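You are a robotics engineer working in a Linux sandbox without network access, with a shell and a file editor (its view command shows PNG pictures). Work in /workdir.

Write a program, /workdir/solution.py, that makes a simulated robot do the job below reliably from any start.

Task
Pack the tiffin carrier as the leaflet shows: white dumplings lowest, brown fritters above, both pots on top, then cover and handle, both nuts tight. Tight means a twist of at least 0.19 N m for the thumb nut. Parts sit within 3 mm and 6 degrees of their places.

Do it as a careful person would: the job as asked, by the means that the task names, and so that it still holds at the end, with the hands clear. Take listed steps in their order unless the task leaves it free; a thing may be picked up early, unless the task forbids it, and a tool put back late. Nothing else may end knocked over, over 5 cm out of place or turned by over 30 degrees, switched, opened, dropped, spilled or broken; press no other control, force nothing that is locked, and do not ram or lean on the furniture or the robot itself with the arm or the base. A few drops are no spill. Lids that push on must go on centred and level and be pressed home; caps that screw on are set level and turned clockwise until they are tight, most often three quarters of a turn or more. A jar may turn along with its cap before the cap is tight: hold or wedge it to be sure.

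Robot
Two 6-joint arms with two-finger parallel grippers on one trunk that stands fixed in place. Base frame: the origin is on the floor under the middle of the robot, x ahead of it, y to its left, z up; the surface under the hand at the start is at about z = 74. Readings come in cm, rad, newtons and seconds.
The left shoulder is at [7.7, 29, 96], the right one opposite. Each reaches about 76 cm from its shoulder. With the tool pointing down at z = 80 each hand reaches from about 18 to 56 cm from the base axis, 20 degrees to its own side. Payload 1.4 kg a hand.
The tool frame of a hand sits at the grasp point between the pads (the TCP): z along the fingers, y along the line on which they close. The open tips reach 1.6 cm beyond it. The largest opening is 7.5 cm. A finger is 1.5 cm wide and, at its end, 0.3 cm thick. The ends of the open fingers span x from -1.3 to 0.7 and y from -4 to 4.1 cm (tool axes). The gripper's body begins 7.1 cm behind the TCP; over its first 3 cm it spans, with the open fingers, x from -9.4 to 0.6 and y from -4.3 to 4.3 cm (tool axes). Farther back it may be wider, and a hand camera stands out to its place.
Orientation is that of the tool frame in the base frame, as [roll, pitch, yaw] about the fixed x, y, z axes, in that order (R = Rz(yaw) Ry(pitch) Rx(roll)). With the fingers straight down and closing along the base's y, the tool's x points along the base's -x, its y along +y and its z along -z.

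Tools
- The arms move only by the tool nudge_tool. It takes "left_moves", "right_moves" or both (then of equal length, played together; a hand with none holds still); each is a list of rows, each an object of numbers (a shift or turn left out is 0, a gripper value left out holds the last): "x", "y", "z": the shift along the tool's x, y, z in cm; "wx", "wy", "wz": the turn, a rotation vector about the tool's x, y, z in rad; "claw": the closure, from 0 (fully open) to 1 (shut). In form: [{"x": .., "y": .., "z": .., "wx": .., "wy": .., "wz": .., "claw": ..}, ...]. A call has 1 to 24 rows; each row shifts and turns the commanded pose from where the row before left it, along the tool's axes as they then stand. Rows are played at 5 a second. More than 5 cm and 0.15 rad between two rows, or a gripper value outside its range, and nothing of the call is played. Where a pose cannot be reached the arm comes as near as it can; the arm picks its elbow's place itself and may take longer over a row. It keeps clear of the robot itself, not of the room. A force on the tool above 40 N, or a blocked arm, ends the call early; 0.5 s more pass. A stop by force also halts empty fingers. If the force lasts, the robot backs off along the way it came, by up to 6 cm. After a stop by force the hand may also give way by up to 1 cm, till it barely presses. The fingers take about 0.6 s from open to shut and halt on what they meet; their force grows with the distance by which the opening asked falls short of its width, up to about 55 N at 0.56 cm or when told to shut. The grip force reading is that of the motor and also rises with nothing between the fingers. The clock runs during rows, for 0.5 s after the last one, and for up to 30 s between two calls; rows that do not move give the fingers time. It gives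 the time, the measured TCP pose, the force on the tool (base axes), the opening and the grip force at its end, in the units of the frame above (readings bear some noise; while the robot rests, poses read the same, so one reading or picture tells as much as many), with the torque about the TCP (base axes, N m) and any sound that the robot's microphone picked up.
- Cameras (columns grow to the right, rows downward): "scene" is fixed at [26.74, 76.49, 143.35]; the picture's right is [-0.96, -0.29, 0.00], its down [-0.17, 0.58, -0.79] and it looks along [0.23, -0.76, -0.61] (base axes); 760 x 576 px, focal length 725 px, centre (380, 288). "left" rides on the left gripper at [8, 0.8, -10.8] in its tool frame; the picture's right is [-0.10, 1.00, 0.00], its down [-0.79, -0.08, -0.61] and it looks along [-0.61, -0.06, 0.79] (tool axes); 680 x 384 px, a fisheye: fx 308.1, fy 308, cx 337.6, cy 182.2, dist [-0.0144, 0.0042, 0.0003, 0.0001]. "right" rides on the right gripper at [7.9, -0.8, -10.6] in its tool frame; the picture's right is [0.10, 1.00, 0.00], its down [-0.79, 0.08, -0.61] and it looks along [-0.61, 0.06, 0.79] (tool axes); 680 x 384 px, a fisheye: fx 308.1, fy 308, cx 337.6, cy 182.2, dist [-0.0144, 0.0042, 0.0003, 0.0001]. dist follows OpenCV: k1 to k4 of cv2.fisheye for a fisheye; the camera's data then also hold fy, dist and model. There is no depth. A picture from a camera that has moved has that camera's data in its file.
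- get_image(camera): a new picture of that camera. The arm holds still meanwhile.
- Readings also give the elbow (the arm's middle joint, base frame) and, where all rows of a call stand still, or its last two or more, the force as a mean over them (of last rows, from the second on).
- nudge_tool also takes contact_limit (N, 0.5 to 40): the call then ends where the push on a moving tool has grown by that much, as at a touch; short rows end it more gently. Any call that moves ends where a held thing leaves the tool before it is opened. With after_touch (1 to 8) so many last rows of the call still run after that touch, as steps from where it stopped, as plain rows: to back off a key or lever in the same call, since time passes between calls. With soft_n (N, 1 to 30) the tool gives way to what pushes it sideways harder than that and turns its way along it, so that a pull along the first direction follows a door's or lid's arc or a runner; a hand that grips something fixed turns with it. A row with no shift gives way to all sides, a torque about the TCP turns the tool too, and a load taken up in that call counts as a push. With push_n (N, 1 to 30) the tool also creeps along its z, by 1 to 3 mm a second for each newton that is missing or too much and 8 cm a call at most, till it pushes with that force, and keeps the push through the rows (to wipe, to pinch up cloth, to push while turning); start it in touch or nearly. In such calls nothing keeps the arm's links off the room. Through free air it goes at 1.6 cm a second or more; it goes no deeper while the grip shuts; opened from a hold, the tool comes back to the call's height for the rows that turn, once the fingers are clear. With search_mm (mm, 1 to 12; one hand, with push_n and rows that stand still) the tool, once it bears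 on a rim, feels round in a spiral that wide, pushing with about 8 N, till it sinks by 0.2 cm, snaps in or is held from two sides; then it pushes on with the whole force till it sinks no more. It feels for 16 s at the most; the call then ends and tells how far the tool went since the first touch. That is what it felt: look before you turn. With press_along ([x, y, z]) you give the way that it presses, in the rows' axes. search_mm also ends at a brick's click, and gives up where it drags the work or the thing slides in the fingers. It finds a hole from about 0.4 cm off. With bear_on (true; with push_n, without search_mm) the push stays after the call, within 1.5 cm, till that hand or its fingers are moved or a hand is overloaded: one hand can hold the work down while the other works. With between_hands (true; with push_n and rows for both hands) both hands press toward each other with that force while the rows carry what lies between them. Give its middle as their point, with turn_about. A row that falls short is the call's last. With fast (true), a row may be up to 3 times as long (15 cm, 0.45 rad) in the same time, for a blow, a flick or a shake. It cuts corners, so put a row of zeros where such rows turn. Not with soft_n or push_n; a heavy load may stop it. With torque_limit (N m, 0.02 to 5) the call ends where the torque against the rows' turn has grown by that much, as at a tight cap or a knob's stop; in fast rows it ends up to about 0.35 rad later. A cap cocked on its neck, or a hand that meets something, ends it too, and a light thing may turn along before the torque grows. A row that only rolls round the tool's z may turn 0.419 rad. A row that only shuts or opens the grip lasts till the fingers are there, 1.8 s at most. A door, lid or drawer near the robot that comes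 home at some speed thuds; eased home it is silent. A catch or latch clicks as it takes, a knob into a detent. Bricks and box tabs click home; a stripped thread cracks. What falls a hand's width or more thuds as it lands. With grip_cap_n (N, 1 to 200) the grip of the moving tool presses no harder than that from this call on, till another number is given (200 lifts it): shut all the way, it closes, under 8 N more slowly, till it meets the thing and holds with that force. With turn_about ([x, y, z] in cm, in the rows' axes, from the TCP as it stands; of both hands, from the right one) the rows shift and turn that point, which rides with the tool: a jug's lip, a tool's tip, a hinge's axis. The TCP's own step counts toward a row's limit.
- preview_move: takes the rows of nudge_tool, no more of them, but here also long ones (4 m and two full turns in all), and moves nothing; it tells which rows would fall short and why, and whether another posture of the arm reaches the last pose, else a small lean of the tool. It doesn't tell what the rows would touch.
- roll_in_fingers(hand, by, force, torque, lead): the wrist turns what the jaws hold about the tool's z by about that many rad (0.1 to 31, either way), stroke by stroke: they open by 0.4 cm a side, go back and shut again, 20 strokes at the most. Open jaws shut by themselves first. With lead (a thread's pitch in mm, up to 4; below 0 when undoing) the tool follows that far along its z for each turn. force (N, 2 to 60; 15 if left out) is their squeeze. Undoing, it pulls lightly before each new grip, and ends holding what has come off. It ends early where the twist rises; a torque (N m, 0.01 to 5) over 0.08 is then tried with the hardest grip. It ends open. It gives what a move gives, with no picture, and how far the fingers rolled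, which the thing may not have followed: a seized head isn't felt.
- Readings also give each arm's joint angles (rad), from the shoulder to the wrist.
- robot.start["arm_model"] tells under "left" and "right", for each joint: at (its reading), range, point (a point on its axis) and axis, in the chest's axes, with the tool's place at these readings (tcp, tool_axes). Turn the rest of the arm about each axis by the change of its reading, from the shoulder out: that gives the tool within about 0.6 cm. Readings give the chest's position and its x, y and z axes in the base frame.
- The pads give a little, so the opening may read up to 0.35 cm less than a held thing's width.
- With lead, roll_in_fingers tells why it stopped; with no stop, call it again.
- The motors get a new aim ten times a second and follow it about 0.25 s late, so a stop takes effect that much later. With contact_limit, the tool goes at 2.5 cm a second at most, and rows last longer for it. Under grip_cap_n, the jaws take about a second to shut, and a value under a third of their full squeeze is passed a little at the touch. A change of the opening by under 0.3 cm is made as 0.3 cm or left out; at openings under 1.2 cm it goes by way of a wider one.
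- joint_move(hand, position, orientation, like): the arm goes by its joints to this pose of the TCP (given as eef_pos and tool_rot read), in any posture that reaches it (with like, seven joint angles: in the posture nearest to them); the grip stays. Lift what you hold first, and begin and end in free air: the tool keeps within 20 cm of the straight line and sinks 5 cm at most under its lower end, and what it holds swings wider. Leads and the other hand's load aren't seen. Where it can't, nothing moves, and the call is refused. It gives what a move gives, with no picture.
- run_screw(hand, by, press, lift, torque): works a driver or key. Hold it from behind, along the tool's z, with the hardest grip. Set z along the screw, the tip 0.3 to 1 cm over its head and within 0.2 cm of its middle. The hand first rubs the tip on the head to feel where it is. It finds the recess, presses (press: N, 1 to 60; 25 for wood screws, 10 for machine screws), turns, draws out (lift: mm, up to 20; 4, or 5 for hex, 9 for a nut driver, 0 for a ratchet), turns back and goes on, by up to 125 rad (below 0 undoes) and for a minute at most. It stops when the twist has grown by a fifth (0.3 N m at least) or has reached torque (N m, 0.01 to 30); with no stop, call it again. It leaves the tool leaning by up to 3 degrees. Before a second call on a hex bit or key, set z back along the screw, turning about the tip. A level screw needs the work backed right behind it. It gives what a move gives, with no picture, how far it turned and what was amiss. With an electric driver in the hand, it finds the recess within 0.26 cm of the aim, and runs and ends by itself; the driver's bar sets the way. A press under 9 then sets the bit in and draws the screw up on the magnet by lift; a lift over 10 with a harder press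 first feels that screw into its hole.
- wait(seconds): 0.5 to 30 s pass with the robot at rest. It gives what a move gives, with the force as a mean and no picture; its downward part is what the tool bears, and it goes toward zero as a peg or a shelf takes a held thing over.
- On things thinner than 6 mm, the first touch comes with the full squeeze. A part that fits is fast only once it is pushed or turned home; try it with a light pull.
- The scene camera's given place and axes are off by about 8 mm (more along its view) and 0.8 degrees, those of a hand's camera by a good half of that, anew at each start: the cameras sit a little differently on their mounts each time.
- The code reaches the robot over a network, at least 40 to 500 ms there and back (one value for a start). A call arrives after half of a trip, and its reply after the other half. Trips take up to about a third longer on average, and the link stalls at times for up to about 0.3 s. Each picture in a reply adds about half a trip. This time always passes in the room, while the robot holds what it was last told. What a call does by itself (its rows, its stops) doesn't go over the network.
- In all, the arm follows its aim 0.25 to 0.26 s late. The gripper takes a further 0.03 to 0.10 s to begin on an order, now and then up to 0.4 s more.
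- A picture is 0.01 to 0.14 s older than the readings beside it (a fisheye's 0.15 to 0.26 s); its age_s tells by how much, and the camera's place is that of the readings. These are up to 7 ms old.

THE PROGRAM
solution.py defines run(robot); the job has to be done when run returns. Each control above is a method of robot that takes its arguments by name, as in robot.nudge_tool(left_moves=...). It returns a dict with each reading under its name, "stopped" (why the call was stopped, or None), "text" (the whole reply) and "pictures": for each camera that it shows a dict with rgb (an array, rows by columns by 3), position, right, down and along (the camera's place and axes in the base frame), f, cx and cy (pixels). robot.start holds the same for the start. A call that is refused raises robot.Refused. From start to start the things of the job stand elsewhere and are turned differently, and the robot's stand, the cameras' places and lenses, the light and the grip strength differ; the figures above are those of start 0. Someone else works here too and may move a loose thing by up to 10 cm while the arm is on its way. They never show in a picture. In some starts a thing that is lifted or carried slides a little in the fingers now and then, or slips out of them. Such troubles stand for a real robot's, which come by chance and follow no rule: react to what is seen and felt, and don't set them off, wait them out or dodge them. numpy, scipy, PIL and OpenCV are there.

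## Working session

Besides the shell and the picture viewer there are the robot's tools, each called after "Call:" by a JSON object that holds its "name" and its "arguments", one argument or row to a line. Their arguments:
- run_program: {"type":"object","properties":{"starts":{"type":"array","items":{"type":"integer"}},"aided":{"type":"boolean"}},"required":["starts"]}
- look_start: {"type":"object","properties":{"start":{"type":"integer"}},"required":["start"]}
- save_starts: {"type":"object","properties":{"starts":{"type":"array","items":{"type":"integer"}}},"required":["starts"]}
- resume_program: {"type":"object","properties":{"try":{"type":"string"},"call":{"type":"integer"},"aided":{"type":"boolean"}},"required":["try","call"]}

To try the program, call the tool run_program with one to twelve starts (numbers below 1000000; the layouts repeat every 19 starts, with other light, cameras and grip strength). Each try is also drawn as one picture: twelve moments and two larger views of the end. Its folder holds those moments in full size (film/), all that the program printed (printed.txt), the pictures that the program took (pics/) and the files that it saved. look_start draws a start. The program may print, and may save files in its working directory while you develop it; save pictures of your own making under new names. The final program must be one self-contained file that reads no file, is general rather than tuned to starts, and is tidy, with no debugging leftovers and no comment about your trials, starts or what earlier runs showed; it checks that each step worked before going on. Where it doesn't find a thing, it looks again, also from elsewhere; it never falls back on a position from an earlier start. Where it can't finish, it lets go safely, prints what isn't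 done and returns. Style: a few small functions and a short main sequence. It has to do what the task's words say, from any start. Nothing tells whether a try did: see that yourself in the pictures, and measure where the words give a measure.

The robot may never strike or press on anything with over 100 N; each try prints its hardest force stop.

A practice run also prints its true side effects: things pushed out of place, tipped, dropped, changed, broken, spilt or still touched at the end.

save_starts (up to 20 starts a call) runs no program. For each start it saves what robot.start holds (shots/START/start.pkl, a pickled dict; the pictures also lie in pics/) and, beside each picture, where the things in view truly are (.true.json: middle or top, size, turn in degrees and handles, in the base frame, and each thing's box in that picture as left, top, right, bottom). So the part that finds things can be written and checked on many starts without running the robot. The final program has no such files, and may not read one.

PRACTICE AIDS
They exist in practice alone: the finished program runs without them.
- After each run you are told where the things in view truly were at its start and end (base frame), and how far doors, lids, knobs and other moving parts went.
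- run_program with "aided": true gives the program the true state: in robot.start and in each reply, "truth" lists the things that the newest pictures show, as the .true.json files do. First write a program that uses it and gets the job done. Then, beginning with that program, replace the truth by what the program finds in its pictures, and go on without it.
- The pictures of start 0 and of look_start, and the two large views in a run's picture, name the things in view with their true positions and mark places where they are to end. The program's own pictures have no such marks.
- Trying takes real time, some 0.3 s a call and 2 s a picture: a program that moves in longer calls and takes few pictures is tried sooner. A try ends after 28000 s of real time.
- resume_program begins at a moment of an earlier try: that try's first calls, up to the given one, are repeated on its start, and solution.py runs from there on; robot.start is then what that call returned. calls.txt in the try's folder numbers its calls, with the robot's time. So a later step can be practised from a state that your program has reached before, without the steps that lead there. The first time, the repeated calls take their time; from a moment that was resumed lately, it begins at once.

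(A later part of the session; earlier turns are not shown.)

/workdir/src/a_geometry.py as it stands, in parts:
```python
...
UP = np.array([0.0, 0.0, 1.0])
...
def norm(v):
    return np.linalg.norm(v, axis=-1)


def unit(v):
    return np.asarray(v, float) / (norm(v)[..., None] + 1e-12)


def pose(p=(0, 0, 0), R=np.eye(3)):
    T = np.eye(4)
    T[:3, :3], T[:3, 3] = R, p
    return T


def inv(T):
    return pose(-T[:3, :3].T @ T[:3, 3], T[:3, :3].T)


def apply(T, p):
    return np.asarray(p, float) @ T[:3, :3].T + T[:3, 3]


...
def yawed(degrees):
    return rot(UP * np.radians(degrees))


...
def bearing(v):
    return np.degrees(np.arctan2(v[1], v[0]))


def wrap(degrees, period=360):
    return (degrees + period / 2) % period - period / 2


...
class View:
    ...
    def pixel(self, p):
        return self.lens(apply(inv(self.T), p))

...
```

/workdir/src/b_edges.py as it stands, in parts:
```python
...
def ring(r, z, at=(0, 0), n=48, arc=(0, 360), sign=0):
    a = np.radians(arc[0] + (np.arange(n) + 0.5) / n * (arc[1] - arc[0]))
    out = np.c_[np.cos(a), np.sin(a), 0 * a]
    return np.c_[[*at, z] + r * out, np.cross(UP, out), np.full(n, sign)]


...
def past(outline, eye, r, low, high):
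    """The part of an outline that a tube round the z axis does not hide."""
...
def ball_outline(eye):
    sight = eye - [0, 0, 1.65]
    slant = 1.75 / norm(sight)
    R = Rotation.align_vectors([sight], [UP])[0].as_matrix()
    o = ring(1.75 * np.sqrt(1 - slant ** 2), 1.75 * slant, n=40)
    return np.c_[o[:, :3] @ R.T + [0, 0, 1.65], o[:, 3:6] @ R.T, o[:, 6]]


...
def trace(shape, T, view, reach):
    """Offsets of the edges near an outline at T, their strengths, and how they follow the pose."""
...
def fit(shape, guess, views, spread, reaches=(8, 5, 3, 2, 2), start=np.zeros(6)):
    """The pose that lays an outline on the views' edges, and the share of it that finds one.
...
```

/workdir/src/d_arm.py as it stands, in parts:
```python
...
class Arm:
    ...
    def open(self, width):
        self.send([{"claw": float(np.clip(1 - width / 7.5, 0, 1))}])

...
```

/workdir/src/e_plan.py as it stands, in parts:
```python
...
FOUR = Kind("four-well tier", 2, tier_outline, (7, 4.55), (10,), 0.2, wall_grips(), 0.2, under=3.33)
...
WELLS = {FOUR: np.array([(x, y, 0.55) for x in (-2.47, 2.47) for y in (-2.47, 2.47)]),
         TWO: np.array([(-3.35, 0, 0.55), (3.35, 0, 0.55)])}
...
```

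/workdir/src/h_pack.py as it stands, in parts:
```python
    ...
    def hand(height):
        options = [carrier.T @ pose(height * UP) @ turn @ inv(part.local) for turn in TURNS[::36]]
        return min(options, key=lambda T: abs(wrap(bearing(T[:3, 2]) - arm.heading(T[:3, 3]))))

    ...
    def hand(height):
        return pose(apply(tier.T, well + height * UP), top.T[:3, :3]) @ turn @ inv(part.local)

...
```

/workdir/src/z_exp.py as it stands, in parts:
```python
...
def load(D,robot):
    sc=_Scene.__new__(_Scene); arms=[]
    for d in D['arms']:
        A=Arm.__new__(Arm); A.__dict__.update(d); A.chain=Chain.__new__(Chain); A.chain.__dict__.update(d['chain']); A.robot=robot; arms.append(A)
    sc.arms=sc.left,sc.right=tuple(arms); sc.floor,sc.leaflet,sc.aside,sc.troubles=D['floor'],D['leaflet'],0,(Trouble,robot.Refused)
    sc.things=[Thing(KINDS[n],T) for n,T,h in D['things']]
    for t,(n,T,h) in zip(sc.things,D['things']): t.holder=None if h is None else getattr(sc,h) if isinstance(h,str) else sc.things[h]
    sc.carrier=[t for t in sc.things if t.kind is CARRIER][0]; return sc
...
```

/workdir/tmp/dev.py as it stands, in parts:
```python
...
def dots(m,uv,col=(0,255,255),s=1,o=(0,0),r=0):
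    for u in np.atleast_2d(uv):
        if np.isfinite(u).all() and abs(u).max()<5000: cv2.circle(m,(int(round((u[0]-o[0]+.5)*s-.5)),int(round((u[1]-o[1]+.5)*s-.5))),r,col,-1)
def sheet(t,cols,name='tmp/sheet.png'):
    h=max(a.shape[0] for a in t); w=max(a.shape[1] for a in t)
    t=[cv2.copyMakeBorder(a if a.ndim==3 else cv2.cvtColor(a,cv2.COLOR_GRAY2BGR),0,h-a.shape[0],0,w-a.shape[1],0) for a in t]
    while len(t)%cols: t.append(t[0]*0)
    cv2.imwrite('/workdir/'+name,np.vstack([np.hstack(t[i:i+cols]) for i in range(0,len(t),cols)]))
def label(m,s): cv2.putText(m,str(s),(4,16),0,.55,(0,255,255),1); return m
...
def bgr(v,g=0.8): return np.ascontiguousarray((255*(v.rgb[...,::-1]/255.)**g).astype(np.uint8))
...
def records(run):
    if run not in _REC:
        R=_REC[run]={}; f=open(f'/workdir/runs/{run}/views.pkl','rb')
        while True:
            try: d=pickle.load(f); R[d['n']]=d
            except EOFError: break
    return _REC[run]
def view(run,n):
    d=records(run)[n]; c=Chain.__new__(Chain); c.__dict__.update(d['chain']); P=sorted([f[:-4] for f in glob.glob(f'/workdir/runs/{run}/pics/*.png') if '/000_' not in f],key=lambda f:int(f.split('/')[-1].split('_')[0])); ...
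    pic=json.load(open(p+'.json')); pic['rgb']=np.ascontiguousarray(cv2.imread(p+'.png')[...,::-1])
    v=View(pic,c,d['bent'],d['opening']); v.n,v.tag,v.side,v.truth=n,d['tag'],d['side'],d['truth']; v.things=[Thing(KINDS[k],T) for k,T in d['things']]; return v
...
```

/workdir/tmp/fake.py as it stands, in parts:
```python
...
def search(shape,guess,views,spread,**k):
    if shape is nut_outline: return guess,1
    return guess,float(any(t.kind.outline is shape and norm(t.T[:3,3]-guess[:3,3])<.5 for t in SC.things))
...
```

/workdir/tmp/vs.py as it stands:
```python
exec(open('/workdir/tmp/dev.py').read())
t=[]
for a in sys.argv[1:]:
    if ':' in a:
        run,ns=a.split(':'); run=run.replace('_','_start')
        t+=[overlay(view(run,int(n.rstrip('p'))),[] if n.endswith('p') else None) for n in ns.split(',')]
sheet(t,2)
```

```bash
cd /workdir; for s in 8 7; do sed -n '/step 2 done/,$p' runs/043_start$s/out.txt | grep -v 'holes\|seen\|tour' | cut -c1-230 | head -64; done
```

```text
==== step 2 done, call 190 t 281.0 cpu 25 wall 409
  bring dumpling [ 51.66 -24.73  74.74] right 1.4 (np.int64(2), np.int64(9)) [array([inf, inf]), array([0.2, 0.9])] None
snap 195 286.4 pick r [ 49.5 -25.   82.1] 4.96 riceng[53.4,-18.3,76.4]y-88t0 riceng[53.7,-24.7,76.4]y-88t0 unnier[44.3,-20.1,76.4]y-173t0 unnier[46.0,-27.7,76.4]y-134t0
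   refit dumpling [ 51.43 -24.77  74.81] by [-0.23 -0.04  0.07  0.03 -0.16  0.  ] 0.9
snap 204 294.8 check_hold r [ 50.6 -24.8  80.8] 3.04 riceng[53.4,-18.3,76.4]y-88t0 riceng[53.5,-24.5,80.1]y-89t1 unnier[44.3,-20.1,76.4]y-173t0 unnier[46.0,-27.7,76.4]y-134t0
   hold dumpling 3.04 [ 51.35 -24.54  78.25] 11.8 by [ 0.1   0.11 -0.26 -3.06 10.91  0.14] 0.71
   nest 1.0 0.4
snap 211 304.2 check_hold r [66.2 -9.5 84. ] 3.04 tiffer[66.5,-10.8,82.5]y-87t0 riceng[68.9,-8.5,83.5]y-50t12 fourer[66.4,-10.8,77.1]y93t0
   hold dumpling 3.04 [66.97 -8.46 81.71] 0.4 by [ 0.06  0.    0.01 -0.02  0.67  0.  ] 0.76
   refit four-well tier [ 64.36 -10.93  74.72] by [ 0.   -0.16 -0.08 -0.14 -0.01 -0.  ] 0.86
snap 221 313.9 nest r [65.5 -9.3 84.3] 7.51 tiffer[66.5,-10.8,82.5]y-87t0 riceng[68.6,-8.0,76.8]y-49t0 fourer[66.4,-10.8,77.1]y93t0
   refit four-well tier [ 64.42 -10.95  74.8 ] by [0.02 0.05 0.08 0.09 0.15 0.  ] 0.9
   refit dumpling [66.41 -8.38 75.26] by [ 0.06 -0.25 -0.01  1.25  0.33 -0.  ] 0.86
   in well? dumpling [ 0.05 -0.33 -0.1 ] 1.2
  bring dumpling [ 51.4  -18.34  74.78] right 1.5 (np.int64(2), np.int64(8)) [array([ 1., inf]), array([0.2, 1.1])] None
   travel spare -0.3 2 right [65.54 -9.26 84.33] [ 49.5  -18.68  82.58]
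snap 228 324.9 pick r [ 49.6 -18.8  82.7] 5.1 riceng[53.1,-11.9,76.4]y-88t0 riceng[53.4,-18.3,76.4]y-88t0 unnier[46.7,-12.1,76.4]y-88t0 unnier[44.3,-20.1,76.4]y-173t0
   refit dumpling [ 51.08 -18.39  74.83] by [-0.32 -0.04  0.06  0.03 -0.23  0.  ] 0.98
snap 238 334.4 check_hold r [ 50.5 -18.5  81. ] 2.93 riceng[53.1,-11.9,76.4]y-88t0 riceng[53.3,-18.2,80.2]y-87t0 unnier[46.7,-12.1,76.4]y-88t0 unnier[44.3,-20.1,76.4]y-173t0
   hold dumpling 2.93 [ 51.99 -18.16  78.45] 20.2 by [  1.12   0.26  -0.14   2.7  -20.13  -0.3 ] 0.52
   nest inf 0.05
   from fill/nest call 238
Trouble with the dumplings: the dumpling cannot be set into its well in this grip.
snap 249 347.9 check_hold r [ 59.5 -45.   82.1] 2.93 riceng[61.8,-44.9,80.9]y-117t20
   hold dumpling 2.93 [ 60.78 -45.28  78.91] 10.3 by [ 0.69  0.15 -0.19  1.45 -9.66 -0.24] 0.68
  bring dumpling [ 51.14 -11.9   74.73] right 1.5 (np.int64(1), np.int64(9)) [array([0.5, inf]), array([0.2, 1. ])] None
snap 320 454.0 pick r [ 49.1 -12.2  82.6] 5.1 riceng[53.1,-11.9,76.4]y-88t0 unnier[46.4,-5.7,76.4]y-88t0 unnier[46.7,-12.1,76.4]y-88t0
   refit dumpling [ 50.85 -11.94  74.79] by [-0.29 -0.03  0.06  0.02 -0.21  0.  ] 0.82
snap 329 462.7 check_hold r [ 49.9 -12.1  80.6] 2.9 riceng[52.9,-11.9,79.9]y-88t1 unnier[46.4,-5.7,76.4]y-88t0 unnier[46.7,-12.1,76.4]y-88t0 unnier[44.3,-20.1,76.4]y-173t0
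   hold dumpling 2.9 [ 50.63 -12.03  78.1 ] 11.0 by [ 0.05  0.02 -0.25 -1.05 10.54  0.04] 0.58
   nest 1.0 0.4
snap 334 469.3 check_hold r [ 65.7 -12.8  84. ] 2.9 tiffer[66.5,-10.8,82.5]y-87t0 riceng[68.7,-12.8,83.6]y-99t10 riceng[68.6,-8.0,76.8]y-49t0 fourer[66.4,-10.8,77.1]y93t0
   hold dumpling 2.9 [ 67.58 -12.96  81.71] 10.4 by [  0.76   0.1    0.05   0.36 -10.36  -0.09] 0.71
   refit four-well tier [ 64.44 -10.92  74.7 ] by [ 0.02  0.13 -0.1  -0.16 -0.02  0.27] 0.88
snap 343 477.7 nest r [ 65.4 -13.2  84.5] 7.51 tiffer[66.5,-10.8,82.5]y-87t0 riceng[68.6,-13.0,76.8]y-101t0 riceng[68.6,-8.0,76.8]y-49t0 fourer[66.4,-10.8,77.1]y93t0
   refit four-well tier [ 64.5  -10.91  74.84] by [-0.    0.06  0.15  0.05  0.01 -0.06] 0.91
   refit dumpling [ 66.76 -13.14  75.22] by [-0.11 -0.29 -0.02  1.47 -0.58 -0.  ] 0.78
   in well? dumpling [-0.13 -0.38 -0.17] 1.5
  bring dumpling [50.43 -2.46 74.85] right 3.2 (np.int64(7), np.int64(6)) [array([0.3, 5. ]), array([0.2, 2.9])] None
snap 351 488.3 pick r [49.3 -3.4 83.1] 5.1 riceng[52.4,-2.2,76.4]y-159t0 unnier[46.4,-5.7,76.4]y-88t0
   refit dumpling [50.3  -2.53 74.89] by [-0.13 -0.07  0.03  0.05 -0.09  0.  ] 0.88
snap 360 497.0 check_hold r [49.7 -2.8 81.1] 2.93 riceng[52.2,-2.3,80.0]y-159t0 unnier[46.4,-5.7,76.4]y-88t0 unnier[46.7,-12.1,76.4]y-88t0
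   hold dumpling 2.93 [50.58 -2.12 78.2 ] 9.5 by [ 0.58  0.47 -0.36  5.09 -8.29 -0.03] 0.64
   nest inf 0.05
   from fill/nest call 360
Trouble with the dumplings: the dumpling cannot be set into its well in this grip.
Trouble with the dumplings: there is no place to leave the dumpling.
Trouble with the dumplings: there is no place to leave the dumpling.
Trouble with the dumplings: there is no place to leave the dumpling.
Trouble with the dumplings: there is no place to leave the dumpling.
Trouble with the dumplings: there is no place to leave the dumpling.
Trouble with the dumplings: there is no place to leave the dumpling.
   from withdraw/free_hands/set_down call 398
Trouble with taking the hands away: there is no place to leave the dumpling.
Trouble with taking the hands away: there is no place to leave the dumpling.
Trouble with taking the hands away: there is no place to leave the dumpling.
Trouble with taking the hands away: there is no place to leave the dumpling.
Trouble with taking the hands away: there is no place to leave the dumpling.
Trouble with taking the hands away: there is no place to leave the dumpling.
Trouble with taking the hands away: there is no place to leave the dumpling.
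Trouble with taking the hands away: there is no place to leave the dumpling.
Not done: the dumplings, the middle tier, the fritters, the top tier, the pots, the cover, the handle, the nuts, probe.
==== step 2 done, call 159 t 277.4 cpu 25 wall 375
  bring dumpling [ 37.89 -17.59  74.66] right 0.7 (np.int64(12), np.int64(4)) [array([0.4, 1.8]), array([0.2, 0.4])] None
snap 164 285.1 pick r [ 37.3 -18.5  82.8] 5.02 riceng[38.6,-11.3,76.4]y-90t0 riceng[38.6,-17.7,76.4]y-90t0 unnier[32.2,-11.3,76.4]y-90t0 unnier[29.5,-17.9,76.4]y-127t0
   refit dumpling [ 37.77 -17.88  74.93] by [-0.12 -0.3   0.27  0.21 -0.08  0.  ] 0.9
snap 172 295.4 check_hold r [ 37.4 -18.2  81. ] 2.75 riceng[38.6,-11.3,76.4]y-90t0 riceng[38.4,-17.8,80.1]y-90t1 unnier[32.2,-11.3,76.4]y-90t0 unnier[29.5,-17.9,76.4]y-127t0
   hold dumpling 2.75 [ 37.83 -17.35  78.24] 9.5 by [ 0.34  0.58 -0.37  8.41 -4.73 -0.02] 0.65
   nest 0.5 0.05
snap 179 307.2 check_hold r [ 53.4 -10.7  84.5] 2.75 tiffer[52.0,-12.8,82.5]y-92t0 riceng[54.5,-10.6,83.4]y-106t10 fourer[51.9,-12.9,77.1]y-92t0
   hold dumpling 2.75 [54.29 -9.9  81.37] 9.3 by [ 0.36  0.6  -0.27  8.06 -4.46  0.  ] 0.5
   refit four-well tier [ 51.25 -12.73  74.8 ] by [ 0.04 -0.01 -0.   -0.1  -0.25 -0.48] 0.83
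snap 190 320.0 nest r [ 52.8 -11.   86.9] 7.45 tiffer[52.0,-12.8,82.5]y-92t0 riceng[55.0,-10.4,77.0]y-90t55 fourer[51.9,-12.9,77.1]y-92t0
   refit four-well tier [ 51.35 -12.6   74.86] by [-0.13  0.1   0.07  0.19  0.24  0.08] 0.91
   refit dumpling [ 54.28 -10.11  75.42] by [-0.23  0.48  0.09 -2.47 -1.19  0.  ] 0.8
   in well? dumpling [-0.14  0.47  0.  ] 3.0
  bring dumpling [ 37.92 -11.18  74.7 ] right 0.9 (np.int64(10), np.int64(4)) [array([0.3, 1.7]), array([0.2, 0.6])] None
snap 197 331.3 pick r [ 37.2 -12.1  83. ] 4.96 riceng[38.6,-4.9,76.4]y-90t0 riceng[38.6,-11.3,76.4]y-90t0 unnier[32.2,-4.9,76.4]y-90t0 unnier[32.2,-11.3,76.4]y-90t0
   refit dumpling [ 37.77 -11.5   74.94] by [-0.15 -0.32  0.23  0.23 -0.11  0.  ] 0.92
snap 204 339.9 check_hold r [ 37.4 -11.7  80.9] 2.77 riceng[38.6,-4.9,76.4]y-90t0 riceng[38.5,-11.3,80.1]y-90t1 unnier[32.2,-4.9,76.4]y-90t0 unnier[32.2,-11.3,76.4]y-90t0 unnier[29.5,-17.9,76.4]y-127t0
   hold dumpling 2.77 [ 38.38 -10.5   78.44] 31.2 by [  0.84   1.01  -0.17  23.77 -20.29  -0.09] 0.64
   nest 1.6 0.05
snap 210 349.9 check_hold r [ 53.5 -15.1  83.9] 2.77 tiffer[51.9,-12.7,82.5]y-91t0 riceng[54.1,-15.2,82.7]y-26t32 riceng[54.9,-10.2,77.0]y-89t56 fourer[51.9,-12.8,77.1]y-91t0
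   hold dumpling 2.77 [ 53.58 -15.46  81.08] 11.6 by [-0.23 -0.29  0.08 -8.71  7.47  0.04] 0.65
   refit four-well tier [ 51.3  -12.63  74.94] by [-0.06  0.04  0.14  0.25 -0.17  0.88] 0.66
snap 219 361.2 nest r [ 53.8 -15.4  85.3] 7.49 tiffer[51.9,-12.7,82.5]y-91t0 riceng[54.5,-15.7,76.8]y-31t0 riceng[54.9,-10.2,77.0]y-89t56 fourer[51.9,-12.8,77.1]y-91t0
   refit four-well tier [ 51.26 -12.62  74.82] by [-0.01 -0.04 -0.13 -0.23  0.3  -0.46] 0.65
   refit dumpling [ 53.92 -15.59  75.5 ] by [ 0.47  0.17 -0.01 -0.86  2.42  0.  ] 0.62
   in well? dumpling [0.52 0.25 0.14] 2.2
  bring dumpling [37.9  -4.79 74.63] right 0.9 (np.int64(16), np.int64(1)) [array([0.2, 1.5]), array([0.2, 0.6])] None
snap 225 373.1 pick r [37.9 -5.3 83.1] 4.98 riceng[38.0,0.5,76.4]y-122t0 riceng[38.6,-4.9,76.4]y-90t0 unnier[32.2,-4.9,76.4]y-90t0 unnier[32.2,-11.3,76.4]y-90t0
   refit dumpling [37.95 -4.93 74.92] by [ 0.04 -0.14  0.29  0.1   0.03  0.  ] 0.72
snap 234 384.2 check_hold r [37.8 -4.8 81. ] 2.79 riceng[38.0,0.5,76.4]y-122t0 riceng[38.4,-5.0,80.1]y-90t0 unnier[32.3,1.5,76.4]y-90t0 unnier[32.2,-4.9,76.4]y-90t0 unnier[32.2,-11.3,76.4]y-90t0
   hold dumpling 2.79 [37.83 -5.01 78.5 ] 1.2 by [ 0.06  0.01 -0.01 -0.07  0.68  0.  ] 0.58
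   nest 0.6 0.05
snap 240 396.3 check_hold r [ 49.  -10.   84.1] 2.79 tiffer[51.9,-12.7,82.5]y-91t0 riceng[49.6,-10.2,83.1]y159t1 riceng[54.5,-15.7,76.8]y-31t0 riceng[54.9,-10.2,77.0]y-89t56 fourer[51.9,-12.8,77.1]y-91t0
   hold dumpling 2.79 [48.09 -9.6  81.86] 20.5 by [ -0.09  -0.76   0.27 -20.17   4.21  -0.26] 0.62
   refit four-well tier [ 51.27 -12.62  74.77] by [-0.06  0.01 -0.03  0.34 -0.27  0.26] 0.8
snap 254 412.3 nest r [ 49.  -10.2  84.5] 7.49 tiffer[51.8,-12.5,82.5]y-93t0 riceng[49.2,-9.4,77.0]y167t55 riceng[54.2,-15.6,76.8]y-34t0 riceng[54.9,-10.1,77.0]y-91t56 fourer[51.7,-12.5,77.1]y-93t0
   refit four-well tier [ 51.05 -12.22  74.8 ] by [-0.4  -0.22  0.03  0.04  0.12 -2.14] 0.82
   refit dumpling [ 49.11 -10.44  75.32] by [ 0.33  0.28  0.02 -1.43  1.68 -0.  ] 0.42
   in well? dumpling [ 0.84  0.49 -0.01] 2.2
  bring dumpling [37.3   0.65 74.66] right 2.0 (np.int64(4), np.int64(0)) [array([0.1, 2.4]), array([0.2, 1.8])] None
snap 261 425.0 pick r [37.2  0.5 83.2] 5.0 riceng[38.0,0.5,76.4]y-122t0 unnier[32.3,1.5,76.4]y-90t0 unnier[32.2,-4.9,76.4]y-90t0
   refit dumpling [37.24  0.65 74.92] by [-0.06  0.    0.27 -0.   -0.04  0.  ] 0.8
snap 271 437.1 check_hold r [37.4  0.7 81.3] 2.75 riceng[38.0,0.5,80.1]y-121t1 unnier[32.3,1.5,76.4]y-90t0 unnier[32.2,-4.9,76.4]y-90t0
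   hold dumpling 2.75 [36.3   0.42 78.96] 21.3 by [-0.79 -0.14  0.36 -8.57 18.92  0.33] 0.62
   nest 1.5 0.05
snap 278 451.8 check_hold r [ 49.  -10.1  84.2] 2.75 tiffer[51.8,-12.5,82.5]y-93t0 riceng[49.6,-9.9,83.1]y-36t21 riceng[49.2,-9.4,76.9]y167t55 riceng[54.2,-15.6,76.8]y-34t0 riceng[54.9,-10.1,77.0]y-91t56 fourer[51.7,-12.5,77.1]y-9
   hold dumpling 2.75 [48.69 -9.6  81.38] 9.0 by [ 0.73  0.27 -0.25  3.15 -8.36 -0.3 ] 0.6
   refit four-well tier [ 50.97 -12.62  74.94] by [-0.06 -0.29  0.14 -0.03  0.13 -2.46] 0.68
snap 295 473.6 nest r [50.5 -8.7 88.3] 7.5 tiffer[51.5,-12.3,82.5]y-95t0
   refit four-well tier [ 50.77 -12.53  75.18] by [-0.07 -0.21  0.24  0.14  0.47 -1.12] 0.81
   refit dumpling [48.34 -9.33 75.6 ] by [-0.65 -0.36  0.1   1.84 -3.29  0.  ] 0.75
   in well? dumpling [-0.63 -0.27 -0.16] 4.1
  bring dumpling [ 49.26 -10.97  75.34] right 3.6 (np.int64(12), np.int64(1)) [array([1.7, 2.6]), array([1.4, 1.9])] None
snap 303 489.9 pick r [ 49.  -10.9  83.9] 5.09 tiffer[51.5,-12.3,82.5]y-95t0 riceng[51.9,-7.5,77.4]y-63t9 riceng[48.8,-9.2,76.9]y177t65 riceng[53.8,-15.5,76.8]y-36t0 riceng[54.6,-10.0,77.0]y-93t57 fourer[51.4,-12.4,77.1]y-95t0
   refit dumpling [ 49.05 -10.75  75.29] by [-0.22 -0.21 -0.06  0.15 -0.16  0.  ] 0.35
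snap 310 501.1 gaze r [ 47.5 -11.6  85.5] 7.5 tiffer[51.5,-12.3,82.5]y-95t0 riceng[51.9,-7.5,77.4]y-63t9 riceng[48.8,-9.2,76.9]y177t65 fourer[51.4,-12.4,77.1]y-95t0
snap 315 508.2 gaze r [40.7 -9.5 89.5] 7.5
   examine dumpling [49.17 -9.29 74.56] 0 94 0.31
   from fill/bring/pick/examine call 315
Trouble with the dumplings: the dumpling is not where it was.
   in well? dumpling [-0.47 -0.25 -0.09] 0.0
   from fill/bring call 371
Trouble with the dumplings: a dumpling was not found.
```

```bash
cd /workdir; ls runs/043_start7; cat runs/043_start7/printed.txt | tail -30; grep -n 'shut' runs/043_start7/trace.txt | cut -c1-220 | head; python3 - <<'E'
import json
for t in json.load(open('/workdir/shots/7/pics/000_scene.true.json'))['things']: print(t)
E
python3 tmp/vs.py 043_7:172,179,190,240,254,295
```

```text
calls.txt
ck1.pkl
ck2.pkl
film
film.png
out.txt
pics
printed.txt
solution.py
trace.txt
views.pkl
8 troubles; Not done: the dumplings, the middle tier, the fritters, the top tier, the pots, the cover, the handle, the nuts, probe.
52:125 222.1 send/shut/pick r 1 [29.3  28.53 81.05] lag [ 0.08 -0.08  0.25] [-0.  -0.1 -0.3] F [-0.5, -2.4, 1.4] M [-0.06, -0.04, 0.0] w 0.3 58.3
83:169 292.6 send/shut/pick r 1 [ 38.4  -17.63  77.89] lag [ 0.05 -0.04  0.06] [-0.  -0.  -0.1] F [-0.8, -0.8, 1.5] M [0.01, 0.07, -0.05] w 3.15 1.5
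105:201 337.2 send/shut/pick r 1 [ 38.31 -10.88  78.03] lag [ 0.06 -0.02  0.08] [ 0.  -0.1  0. ] F [1.8, 1.2, 1.0] M [-0.02, 0.1, 0.01] w 3.21 2.3
127:231 381.5 send/shut/pick r 1 [38.68 -3.5  78.04] lag [0.06 0.02 0.15] [ 0.3 -0.  -0.1] F [2.7, 0.5, 4.2] M [-0.12, -0.05, 0.05] w 3.04 10.8
155:267 433.1 send/shut/pick r 1 [38.14  1.76 78.24] lag [-0.01  0.08  0.15] [ 0.1 -0.2 -0. ] F [0.7, 0.4, 0.5] M [-0.01, 0.03, 0.0] w 3.15 1.9
{'name': 'tiffin carrier', 'centre': [52.0, -12.8, 82.5], 'size': [19.2, 14.2, 17.1], 'yaw': -92.0, 'tilt': 0, 'foot_top_z': [74.0, 91.1], 'box': [313, 195, 381, 277]}
{'name': 'four-well tier', 'centre': [55.5, 33.7, 77.5], 'size': [19.0, 14.0, 4.6], 'yaw': -76.0, 'tilt': 0, 'foot_top_z': [75.2, 79.8], 'box': [146, 329, 241, 415]}
{'name': 'rice dumpling', 'centre': [38.0, 0.5, 76.4], 'size': [3.5, 3.5, 3.3], 'yaw': -122.0, 'tilt': 0, 'foot_top_z': [74.8, 78.1], 'box': [373, 284, 393, 304]}
{'name': 'rice dumpling', 'centre': [38.6, -4.9, 76.4], 'size': [3.5, 3.5, 3.3], 'yaw': -90.0, 'tilt': 0, 'foot_top_z': [74.8, 78.1], 'box': [383, 268, 402, 288]}
{'name': 'rice dumpling', 'centre': [38.6, -11.3, 76.4], 'size': [3.5, 3.5, 3.3], 'yaw': -90.0, 'tilt': 0, 'foot_top_z': [74.8, 78.1], 'box': [397, 251, 415, 270]}
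{'name': 'rice dumpling', 'centre': [38.6, -17.7, 76.4], 'size': [3.5, 3.5, 3.3], 'yaw': -90.0, 'tilt': 0, 'foot_top_z': [74.8, 78.1], 'box': [410, 236, 428, 254]}
{'name': 'four-well tier', 'centre': [36.9, 25.2, 77.5], 'size': [19.0, 14.0, 4.6], 'yaw': -89.0, 'tilt': 0, 'foot_top_z': [75.2, 79.8], 'box': [279, 331, 370, 416]}
{'name': 'unniyappam fritter', 'centre': [32.3, 1.5, 76.4], 'size': [3.5, 3.5, 3.3], 'yaw': -90.0, 'tilt': 0, 'foot_top_z': [74.8, 78.1], 'box': [400, 295, 420, 315]}
{'name': 'unniyappam fritter', 'centre': [32.2, -4.9, 76.4], 'size': [3.5, 3.5, 3.3], 'yaw': -90.0, 'tilt': 0, 'foot_top_z': [74.8, 78.1], 'box': [414, 276, 434, 296]}
{'name': 'unniyappam fritter', 'centre': [32.2, -11.3, 76.4], 'size': [3.5, 3.5, 3.3], 'yaw': -90.0, 'tilt': 0, 'foot_top_z': [74.8, 78.1], 'box': [427, 259, 446, 278]}
{'name': 'unniyappam fritter', 'centre': [29.5, -17.9, 76.4], 'size': [3.5, 3.5, 3.3], 'yaw': -127.0, 'tilt': 0, 'foot_top_z': [74.8, 78.1], 'box': [453, 245, 471, 264]}
{'name': 'two-well tier', 'centre': [59.2, -49.2, 77.5], 'size': [19.0, 14.0, 4.6], 'yaw': 14.0, 'tilt': 0, 'foot_top_z': [75.2, 79.8], 'box': [387, 135, 419, 178]}
{'name': 'chutney pot', 'centre': [58.7, 15.3, 77.0], 'size': [4.9, 4.9, 3.6], 'yaw': 141.0, 'tilt': 0, 'foot_top_z': [75.2, 78.8], 'box': [227, 292, 256, 323]}
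{'name': 'chutney pot', 'centre': [50.9, 17.6, 77.0], 'size': [4.9, 4.9, 3.6], 'yaw': -174.0, 'tilt': 0, 'foot_top_z': [75.2, 78.8], 'box': [258, 310, 288, 343]}
{'name': 'carrier cover', 'centre': [34.4, -43.5, 76.4], 'size': [19.0, 14.0, 2.4], 'yaw': 2.0, 'tilt': 0, 'foot_top_z': [75.2, 77.6], 'box': [440, 187, 523, 209]}
{'name': 'carrying handle', 'centre': [49.3, -31.6, 78.0], 'size': [19.0, 3.2, 5.6], 'yaw': 2.0, 'tilt': 0, 'foot_top_z': [75.2, 80.8], 'box': [411, 189, 440, 217]}
```

View /workdir/tmp/sheet.png

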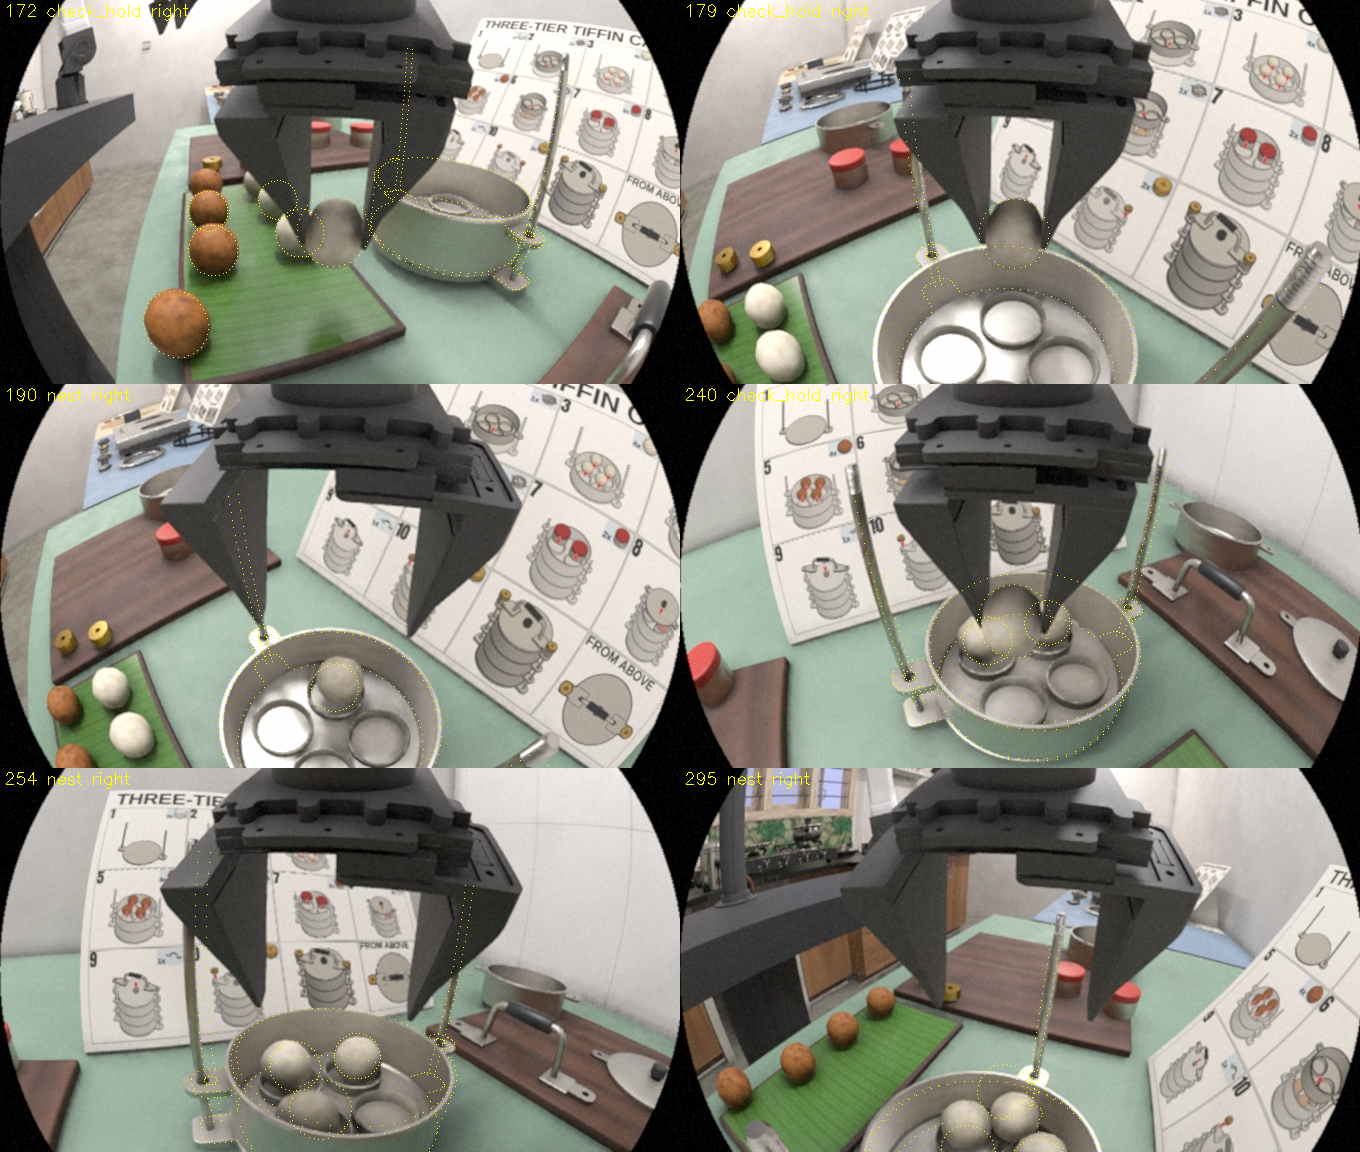

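```bash
cd /workdir; cat > tmp/t50.py <<'E'
exec(open('/workdir/tmp/dev.py').read())
tiles=[]
for s in (7,8,9,10,11,13,16):
    run=f'043_start{s}'; R=records(run)
    for a in sorted(R):
        d=R[a]
        if d['tag']!='nest': continue
        v=view(run,a); tr=[t for t in d['truth'] if 'well' in t['name'] and norm((t['centre']-v.hand[:3,3])[:2])<9]
        if not tr: continue
        tt=max(tr,key=lambda t:t['centre'][2]); 
        p=max([t for t in v.things if t.kind in WELLS and norm((t.middle-v.hand[:3,3])[:2])<9],key=lambda t:t.T[2,3])
        T,sh=search(tier_outline,p.T,[v],[.3,.3,.3,1,1,2],tries=6)
        yaw=bearing(T[:3,0])+wrap(tt['yaw']-bearing(T[:3,0]),180)
        TT=pose(np.array(tt['centre'])-[0,0,2.3],yawed(yaw))
        balls=[t for t in d['truth'] if t['name'][:4] in('rice','unni') and norm(np.array(t['centre'])-tt['centre'])<6 and abs(t['centre'][2]-tt['centre'][2])<1]
        b=min(balls,key=lambda t:norm((t['centre']-v.hand[:3,3])[:2])) if balls else None
        if not b: continue
        loc=apply(inv(TT),b['centre']); w=WELLS[FOUR][norm(WELLS[FOUR][:,:2]-loc[:2]).argmin()]
        G=T@pose([*loc[:2],.55]); B,sb=fit(ball_outline,G,[v],[.3,.3,.02,.01,.01,.01],(5,3,2,2))
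        off,st,_=trace(ball_outline,B,v,2); ok=(st>2.5)&(abs(off)<1.5)
        e=apply(inv(T),v.T[:3,3])-loc; u=unit(e*[1,1,0]); dd=(inv(G)@B)[:3,3]
        print(s,a,b['name'][:4],'true off',(loc-w)[:2],'z %.2f'%loc[2],'t',b['tilt'],'elev %.0f d %.1f'%(np.degrees(np.arcsin(unit(e)[2])),norm(e)),'err along %.2f side %.2f'%(dd@u,dd@np.cross(UP,u)),'sh %.2f %.2f'%(sh,sb),'rad %.2f'%np.mean(off[ok]),'dyaw %.1f'%wrap(yaw-bearing(T[:3,0])))
        if len(tiles)<24:
            c=v.pixel(apply(G,[0,0,1.65])).astype(int); o=c-50; o[1]=np.clip(o[1],0,284); m=cv2.resize(bgr(v)[o[1]:o[1]+100,o[0]:o[0]+100],None,fx=2.2,fy=2.2,interpolation=cv2.INTER_CUBIC)
            dots(m,v.pixel(apply(G,ball_outline(apply(inv(G),v.T[:3,3]))[:,:3])),s=2.2,o=o,r=1)
            dots(m,v.pixel(apply(T,ring(2.15,1,w[:2],30)[:,:3])),(0,0,255),s=2.2,o=o,r=1)
            tiles.append(label(np.ascontiguousarray(m[::-1,::-1]),f'{s} {a} t{b["tilt"]}'))
sheet(tiles,6)
E
python3 tmp/t50.py
```

```text
7 190 rice true off [-0.14  0.54] z 2.20 t 55 elev 60 d 23.3 err along 0.03 side -0.06 sh 0.92 0.78 rad -0.23 dyaw -0.4
7 219 rice true off [0.38 0.18] z 2.00 t 0 elev 63 d 21.4 err along 0.08 side 0.02 sh 0.65 0.62 rad -0.22 dyaw -0.2
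7 254 rice true off [-0.49 -0.19] z 2.20 t 55 elev 45 d 17.7 err along 0.05 side -0.03 sh 0.82 0.40 rad -0.50 dyaw 0.1
7 295 rice true off [-2.45 -2.4 ] z 2.60 t 9 elev 52 d 21.8 err along -0.44 side -0.01 sh 0.80 0.75 rad -0.42 dyaw -0.1
8 221 rice true off [-0.21 -0.13] z 2.00 t 0 elev 23 d 15.7 err along 0.56 side 0.02 sh 0.90 0.86 rad 0.43 dyaw -1.1
8 343 rice true off [-0.16 -0.39] z 2.00 t 0 elev 32 d 16.8 err along 0.37 side 0.01 sh 0.91 0.78 rad 0.07 dyaw -0.2
9 189 rice true off [-0.22  0.1 ] z 2.00 t 0 elev 31 d 17.7 err along 0.32 side 0.05 sh 0.85 0.72 rad -0.15 dyaw 0.1
9 225 rice true off [0.1  0.47] z 2.00 t 0 elev 31 d 18.0 err along 0.44 side -0.06 sh 0.83 0.62 rad -0.16 dyaw 0.8
9 430 rice true off [ 1.17 -2.23] z 3.00 t 92 elev 58 d 20.9 err along -0.23 side -0.01 sh 0.68 0.20 rad -0.07 dyaw -0.2
9 472 rice true off [-0.19 -0.07] z 2.00 t 101 elev 59 d 22.8 err along 0.03 side 0.10 sh 0.67 0.55 rad -0.33 dyaw -0.3
9 666 unni true off [-0.07  0.43] z 2.00 t 0 elev 32 d 17.7 err along 0.30 side -0.10 sh 0.92 0.93 rad -0.07 dyaw 0.1
9 703 unni true off [0.04 0.  ] z 2.00 t 0 elev 40 d 18.1 err along 0.33 side -0.02 sh 0.86 0.88 rad -0.16 dyaw -0.1
9 894 unni true off [-0.3  -0.25] z 2.10 t 86 elev 40 d 18.0 err along 0.15 side 0.06 sh 0.84 0.80 rad -0.15 dyaw -0.3
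9 1010 unni true off [-0.34  0.2 ] z 2.00 t 0 elev 43 d 18.9 err along 0.13 side -0.01 sh 0.88 0.68 rad -0.02 dyaw -0.4
10 221 rice true off [-0.12  0.16] z 2.00 t 0 elev 34 d 17.0 err along 0.30 side -0.02 sh 0.84 0.62 rad 0.12 dyaw -0.2
10 259 rice true off [-0.05  0.21] z 2.00 t 0 elev 36 d 17.8 err along 0.37 side 0.02 sh 0.87 0.72 rad -0.01 dyaw 0.1
10 292 rice true off [-0.08  0.29] z 2.00 t 0 elev 43 d 18.2 err along 0.17 side -0.05 sh 0.89 0.70 rad -0.22 dyaw 0.1
10 324 rice true off [-0.11  0.23] z 2.00 t 0 elev 39 d 17.9 err along 0.09 side 0.10 sh 0.52 0.30 rad 0.21 dyaw 5.5
10 581 unni true off [-0.28  0.28] z 2.00 t 0 elev 25 d 16.2 err along 0.39 side -0.03 sh 0.91 0.78 rad 0.46 dyaw -0.4
10 620 unni true off [-0.23 -0.41] z 2.10 t 77 elev 11 d 12.4 err along 0.00 side -0.02 sh 0.75 0.05 rad -0.02 dyaw -0.4
10 717 unni true off [-0.07  0.01] z 2.00 t 0 elev 38 d 17.8 err along 0.17 side 0.02 sh 0.86 0.85 rad -0.30 dyaw -0.8
10 754 unni true off [ 0.28 -0.28] z 2.00 t 0 elev 52 d 20.8 err along 0.14 side -0.03 sh 0.74 0.70 rad 0.13 dyaw -0.6
11 216 rice true off [-0.09 -0.02] z 2.00 t 0 elev 20 d 15.5 err along 0.60 side 0.02 sh 0.74 0.70 rad 0.70 dyaw -0.1
11 251 rice true off [ 0.17 -0.42] z 2.00 t 0 elev 36 d 17.2 err along 0.34 side -0.11 sh 0.81 0.75 rad 0.04 dyaw 0.0
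11 282 rice true off [-0.27  0.12] z 2.00 t 0 elev 32 d 17.1 err along 0.30 side -0.05 sh 0.89 0.79 rad -0.05 dyaw -0.3
11 320 rice true off [ 0.18 -0.38] z 2.10 t 86 elev 25 d 14.4 err along 0.10 side 0.03 sh 0.86 0.50 rad 0.14 dyaw -0.5
11 435 unni true off [ 0.01 -0.03] z 2.00 t 0 elev 27 d 16.4 err along 0.42 side 0.10 sh 0.97 0.78 rad 0.38 dyaw -0.4
11 469 unni true off [-0.04 -0.51] z 2.00 t 0 elev 34 d 17.6 err along 0.32 side 0.03 sh 0.88 0.90 rad 0.04 dyaw -0.5
11 506 unni true off [-0.24 -0.51] z 2.00 t 0 elev 13 d 13.6 err along 0.03 side 0.12 sh 0.89 0.13 rad -0.56 dyaw 0.2
11 606 unni true off [0.13 0.11] z 2.00 t 0 elev 32 d 16.7 err along 0.34 side 0.01 sh 0.88 0.68 rad 0.12 dyaw 0.3
16 515 rice true off [-0.03 -0.04] z 2.00 t 0 elev 36 d 17.4 err along 0.29 side -0.05 sh 0.93 0.70 rad -0.19 dyaw 0.4
16 547 rice true off [ 0.12 -0.39] z 2.00 t 0 elev 45 d 18.4 err along 0.24 side -0.01 sh 0.88 0.80 rad -0.19 dyaw 0.1
16 670 rice true off [-0.27 -0.2 ] z 2.10 t 125 elev 44 d 17.8 err along 0.00 side 0.05 sh 0.93 0.53 rad -0.22 dyaw -0.2
16 713 rice true off [-0.27 -0.2 ] z 2.10 t 125 elev 50 d 16.2 err along 0.02 side -0.05 sh 0.88 0.78 rad -0.04 dyaw 0.4
```

View /workdir/tmp/sheet.png

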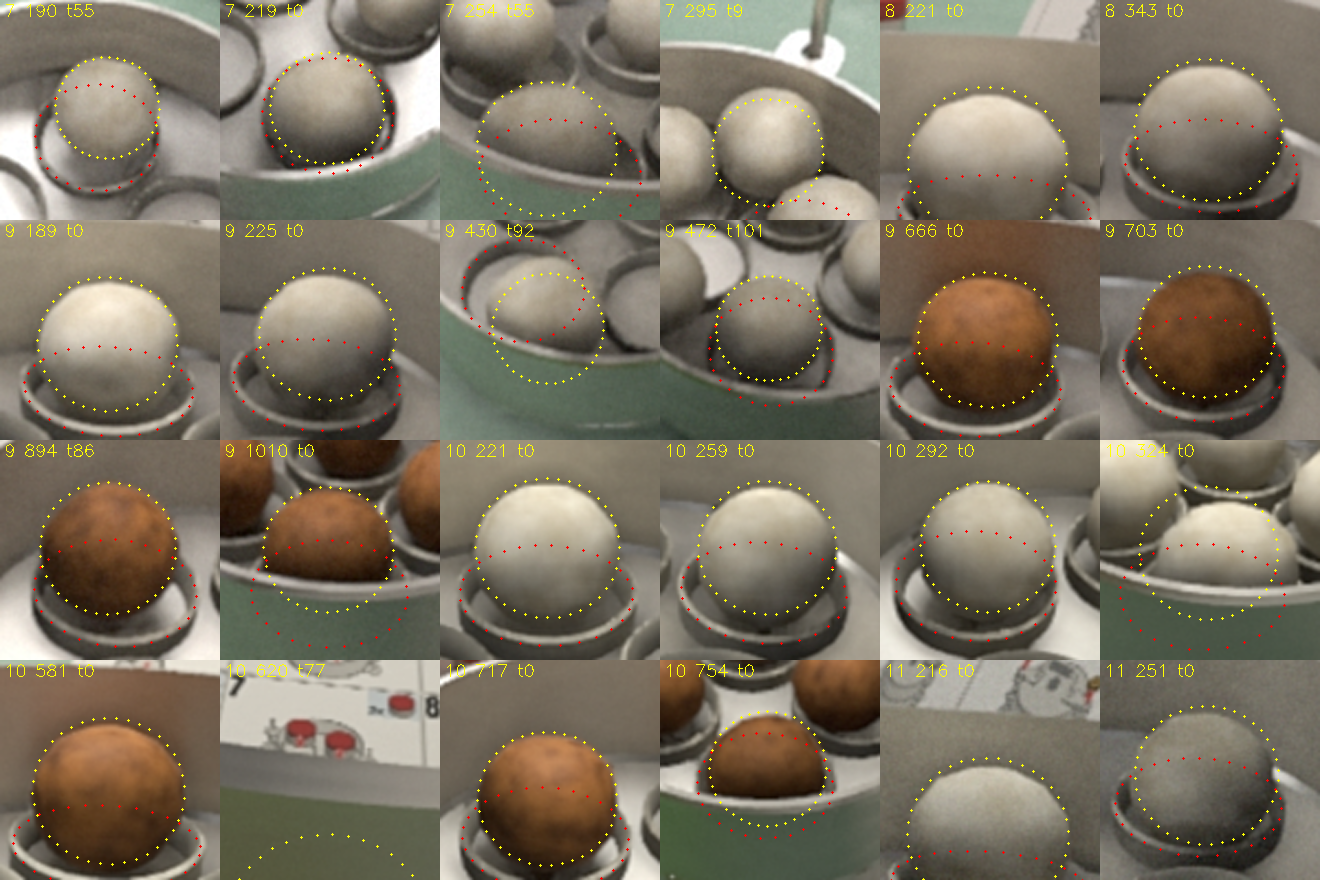

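```bash
cd /workdir; grep -rh 'chut' runs/03[0-9]*/out.txt runs/04[0-2]*/out.txt 2>/dev/null | grep -i 'two' | tail -3 | cut -c1-400; cat > tmp/t51.py <<'E'
exec(open('/workdir/tmp/dev.py').read())
def spheroid(a,b):
    S=np.array([a,a,b])
    def outline(eye):
        sight=(eye-[0,0,1.65])/S; slant=1/norm(sight)
        R=Rotation.align_vectors([sight],[UP])[0].as_matrix(); o=ring(np.sqrt(1-slant**2),slant,n=40)
        return np.c_[o[:,:3]@R.T*S+[0,0,1.65],unit(o[:,3:6]@R.T*S),o[:,6]]
    return outline
D=[]
for s in (7,8,9,10,11,13,16):
    run=f'043_start{s}'; R=records(run)
    for a in sorted(R):
        d=R[a]
        if d['tag']!='nest': continue
        v=view(run,a); tr=[t for t in d['truth'] if 'well' in t['name'] and norm((t['centre']-v.hand[:3,3])[:2])<9]
        if not tr: continue
        tt=max(tr,key=lambda t:t['centre'][2]); 
        p=max([t for t in v.things if t.kind in WELLS and norm((t.middle-v.hand[:3,3])[:2])<9],key=lambda t:t.T[2,3])
        T,sh=search(tier_outline,p.T,[v],[.3,.3,.3,1,1,2],tries=6)
        if sh<.8: continue
        yaw=bearing(T[:3,0])+wrap(tt['yaw']-bearing(T[:3,0]),180)
        TT=pose(np.array(tt['centre'])-[0,0,2.3],yawed(yaw))
        for b in [t for t in d['truth'] if t['name'][:4] in('rice','unni') and norm(np.array(t['centre'])-tt['centre'])<6 and abs(t['centre'][2]-tt['centre'][2])<1 and t['tilt']==0]:
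            loc=apply(inv(TT),b['centre']); D.append((v,T,loc,b['name'][:4]))
for a,b,z in ((1.75,1.75,.35),(1.75,1.65,.35),(1.72,1.68,.35),(1.73,1.65,.35),(1.7,1.7,.35),(1.73,1.65,.38)):
    o=spheroid(a,b); E=[]
    for v,T,loc,n in D:
        G=T@pose([*loc[:2],z])
        def shape(eye):
            q=o(eye); w=q.copy(); w[:,:3]+=G_loc; return q[np.isin(np.arange(40),past(np.c_[w,np.arange(40)],eye+G_loc,7,0,4.6)[:,-1])]
        G_loc=np.array([*loc[:2],z])
        if len(shape(apply(inv(G),v.T[:3,3])))<30: continue
        B,sb=fit(shape,G,[v],[.3,.3,.02,.01,.01,.01],(5,3,2,2)); B3,s3=fit(shape,B,[v],[.5,.5,.5,.01,.01,.01],(3,2,2))
        if sb<.6: continue
        off,st,_=trace(shape,B,v,2); ok=(st>2.5)&(abs(off)<1.5)
        e=apply(inv(T),v.T[:3,3])-loc; u=unit(e*[1,1,0]); dd=(inv(G)@B)[:3,3]
        E.append([dd@u,dd@np.cross(UP,u),np.mean(off[ok]),np.std(off[ok]),(inv(G)@B3)[:3,3]@unit(e),sb,n=='rice'])
    E=np.array(E); print(a,b,z,len(E),'along side rad rms depth share: mean',E.mean(0),'sd',E.std(0),'depth by kind',[E[E[:,6]==k,4].mean().round(2) for k in(0,1)])
E
python3 tmp/t51.py
```

```text
1.75 1.75 0.35 27 along side rad rms depth share: mean [-0.02 -0.02 -0.34  0.5   0.31  0.69  0.52] sd [0.08 0.06 0.19 0.07 0.14 0.08 0.5 ] depth by kind [np.float64(0.31), np.float64(0.32)]
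1.75 1.65 0.35 15 along side rad rms depth share: mean [-0.19 -0.03 -0.22  0.53  0.14  0.68  0.47] sd [0.07 0.07 0.15 0.06 0.15 0.1  0.5 ] depth by kind [np.float64(0.19), np.float64(0.08)]
1.72 1.68 0.35 8 along side rad rms depth share: mean [-0.2  -0.05 -0.2   0.48  0.23  0.69  0.5 ] sd [0.05 0.05 0.15 0.06 0.18 0.09 0.5 ] depth by kind [np.float64(0.35), np.float64(0.11)]
1.73 1.65 0.35 9 along side rad rms depth share: mean [-0.22 -0.05 -0.14  0.54  0.17  0.68  0.67] sd [0.08 0.05 0.09 0.05 0.13 0.11 0.47] depth by kind [np.float64(0.21), np.float64(0.15)]
1.7 1.7 0.35 5 along side rad rms depth share: mean [-0.21 -0.05 -0.19  0.52  0.26  0.68  0.6 ] sd [0.05 0.04 0.1  0.07 0.27 0.07 0.49] depth by kind [np.float64(0.47), np.float64(0.12)]
1.73 1.65 0.38 10 along side rad rms depth share: mean [-0.17 -0.03 -0.2   0.54  0.21  0.68  0.6 ] sd [0.08 0.05 0.15 0.07 0.15 0.1  0.49] depth by kind [np.float64(0.29), np.float64(0.15)]
```

```bash
cd /workdir; grep -rl 'chut' runs/*/out.txt runs/*/printed.txt 2>/dev/null | tail -20; grep -rh -o 'chut[a-z]*\[[0-9.,-]*\]y[-0-9]*t[0-9]*' runs/*/out.txt runs/*/printed.txt 2>/dev/null | awk -F'[],[]' '$4>84 && $4<88' | sort | uniq -c | sort -rn | head; ls start0 start0/pics; python3 - <<'E'
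import json
d=json.load(open('/workdir/shots/7/pics/000_scene.true.json')); print(d.keys()); print({k:v for k,v in d.items() if k!='things'})
E
```

```text
runs/014_start0/out.txt
runs/043_start16/out.txt
runs/002_start0/printed.txt
start0:
pics

start0/pics:
000_left.json
000_left.png
000_right.json
000_right.png
000_scene.json
000_scene.png
dict_keys(['time_s', 'things'])
{'time_s': 0.0}
```

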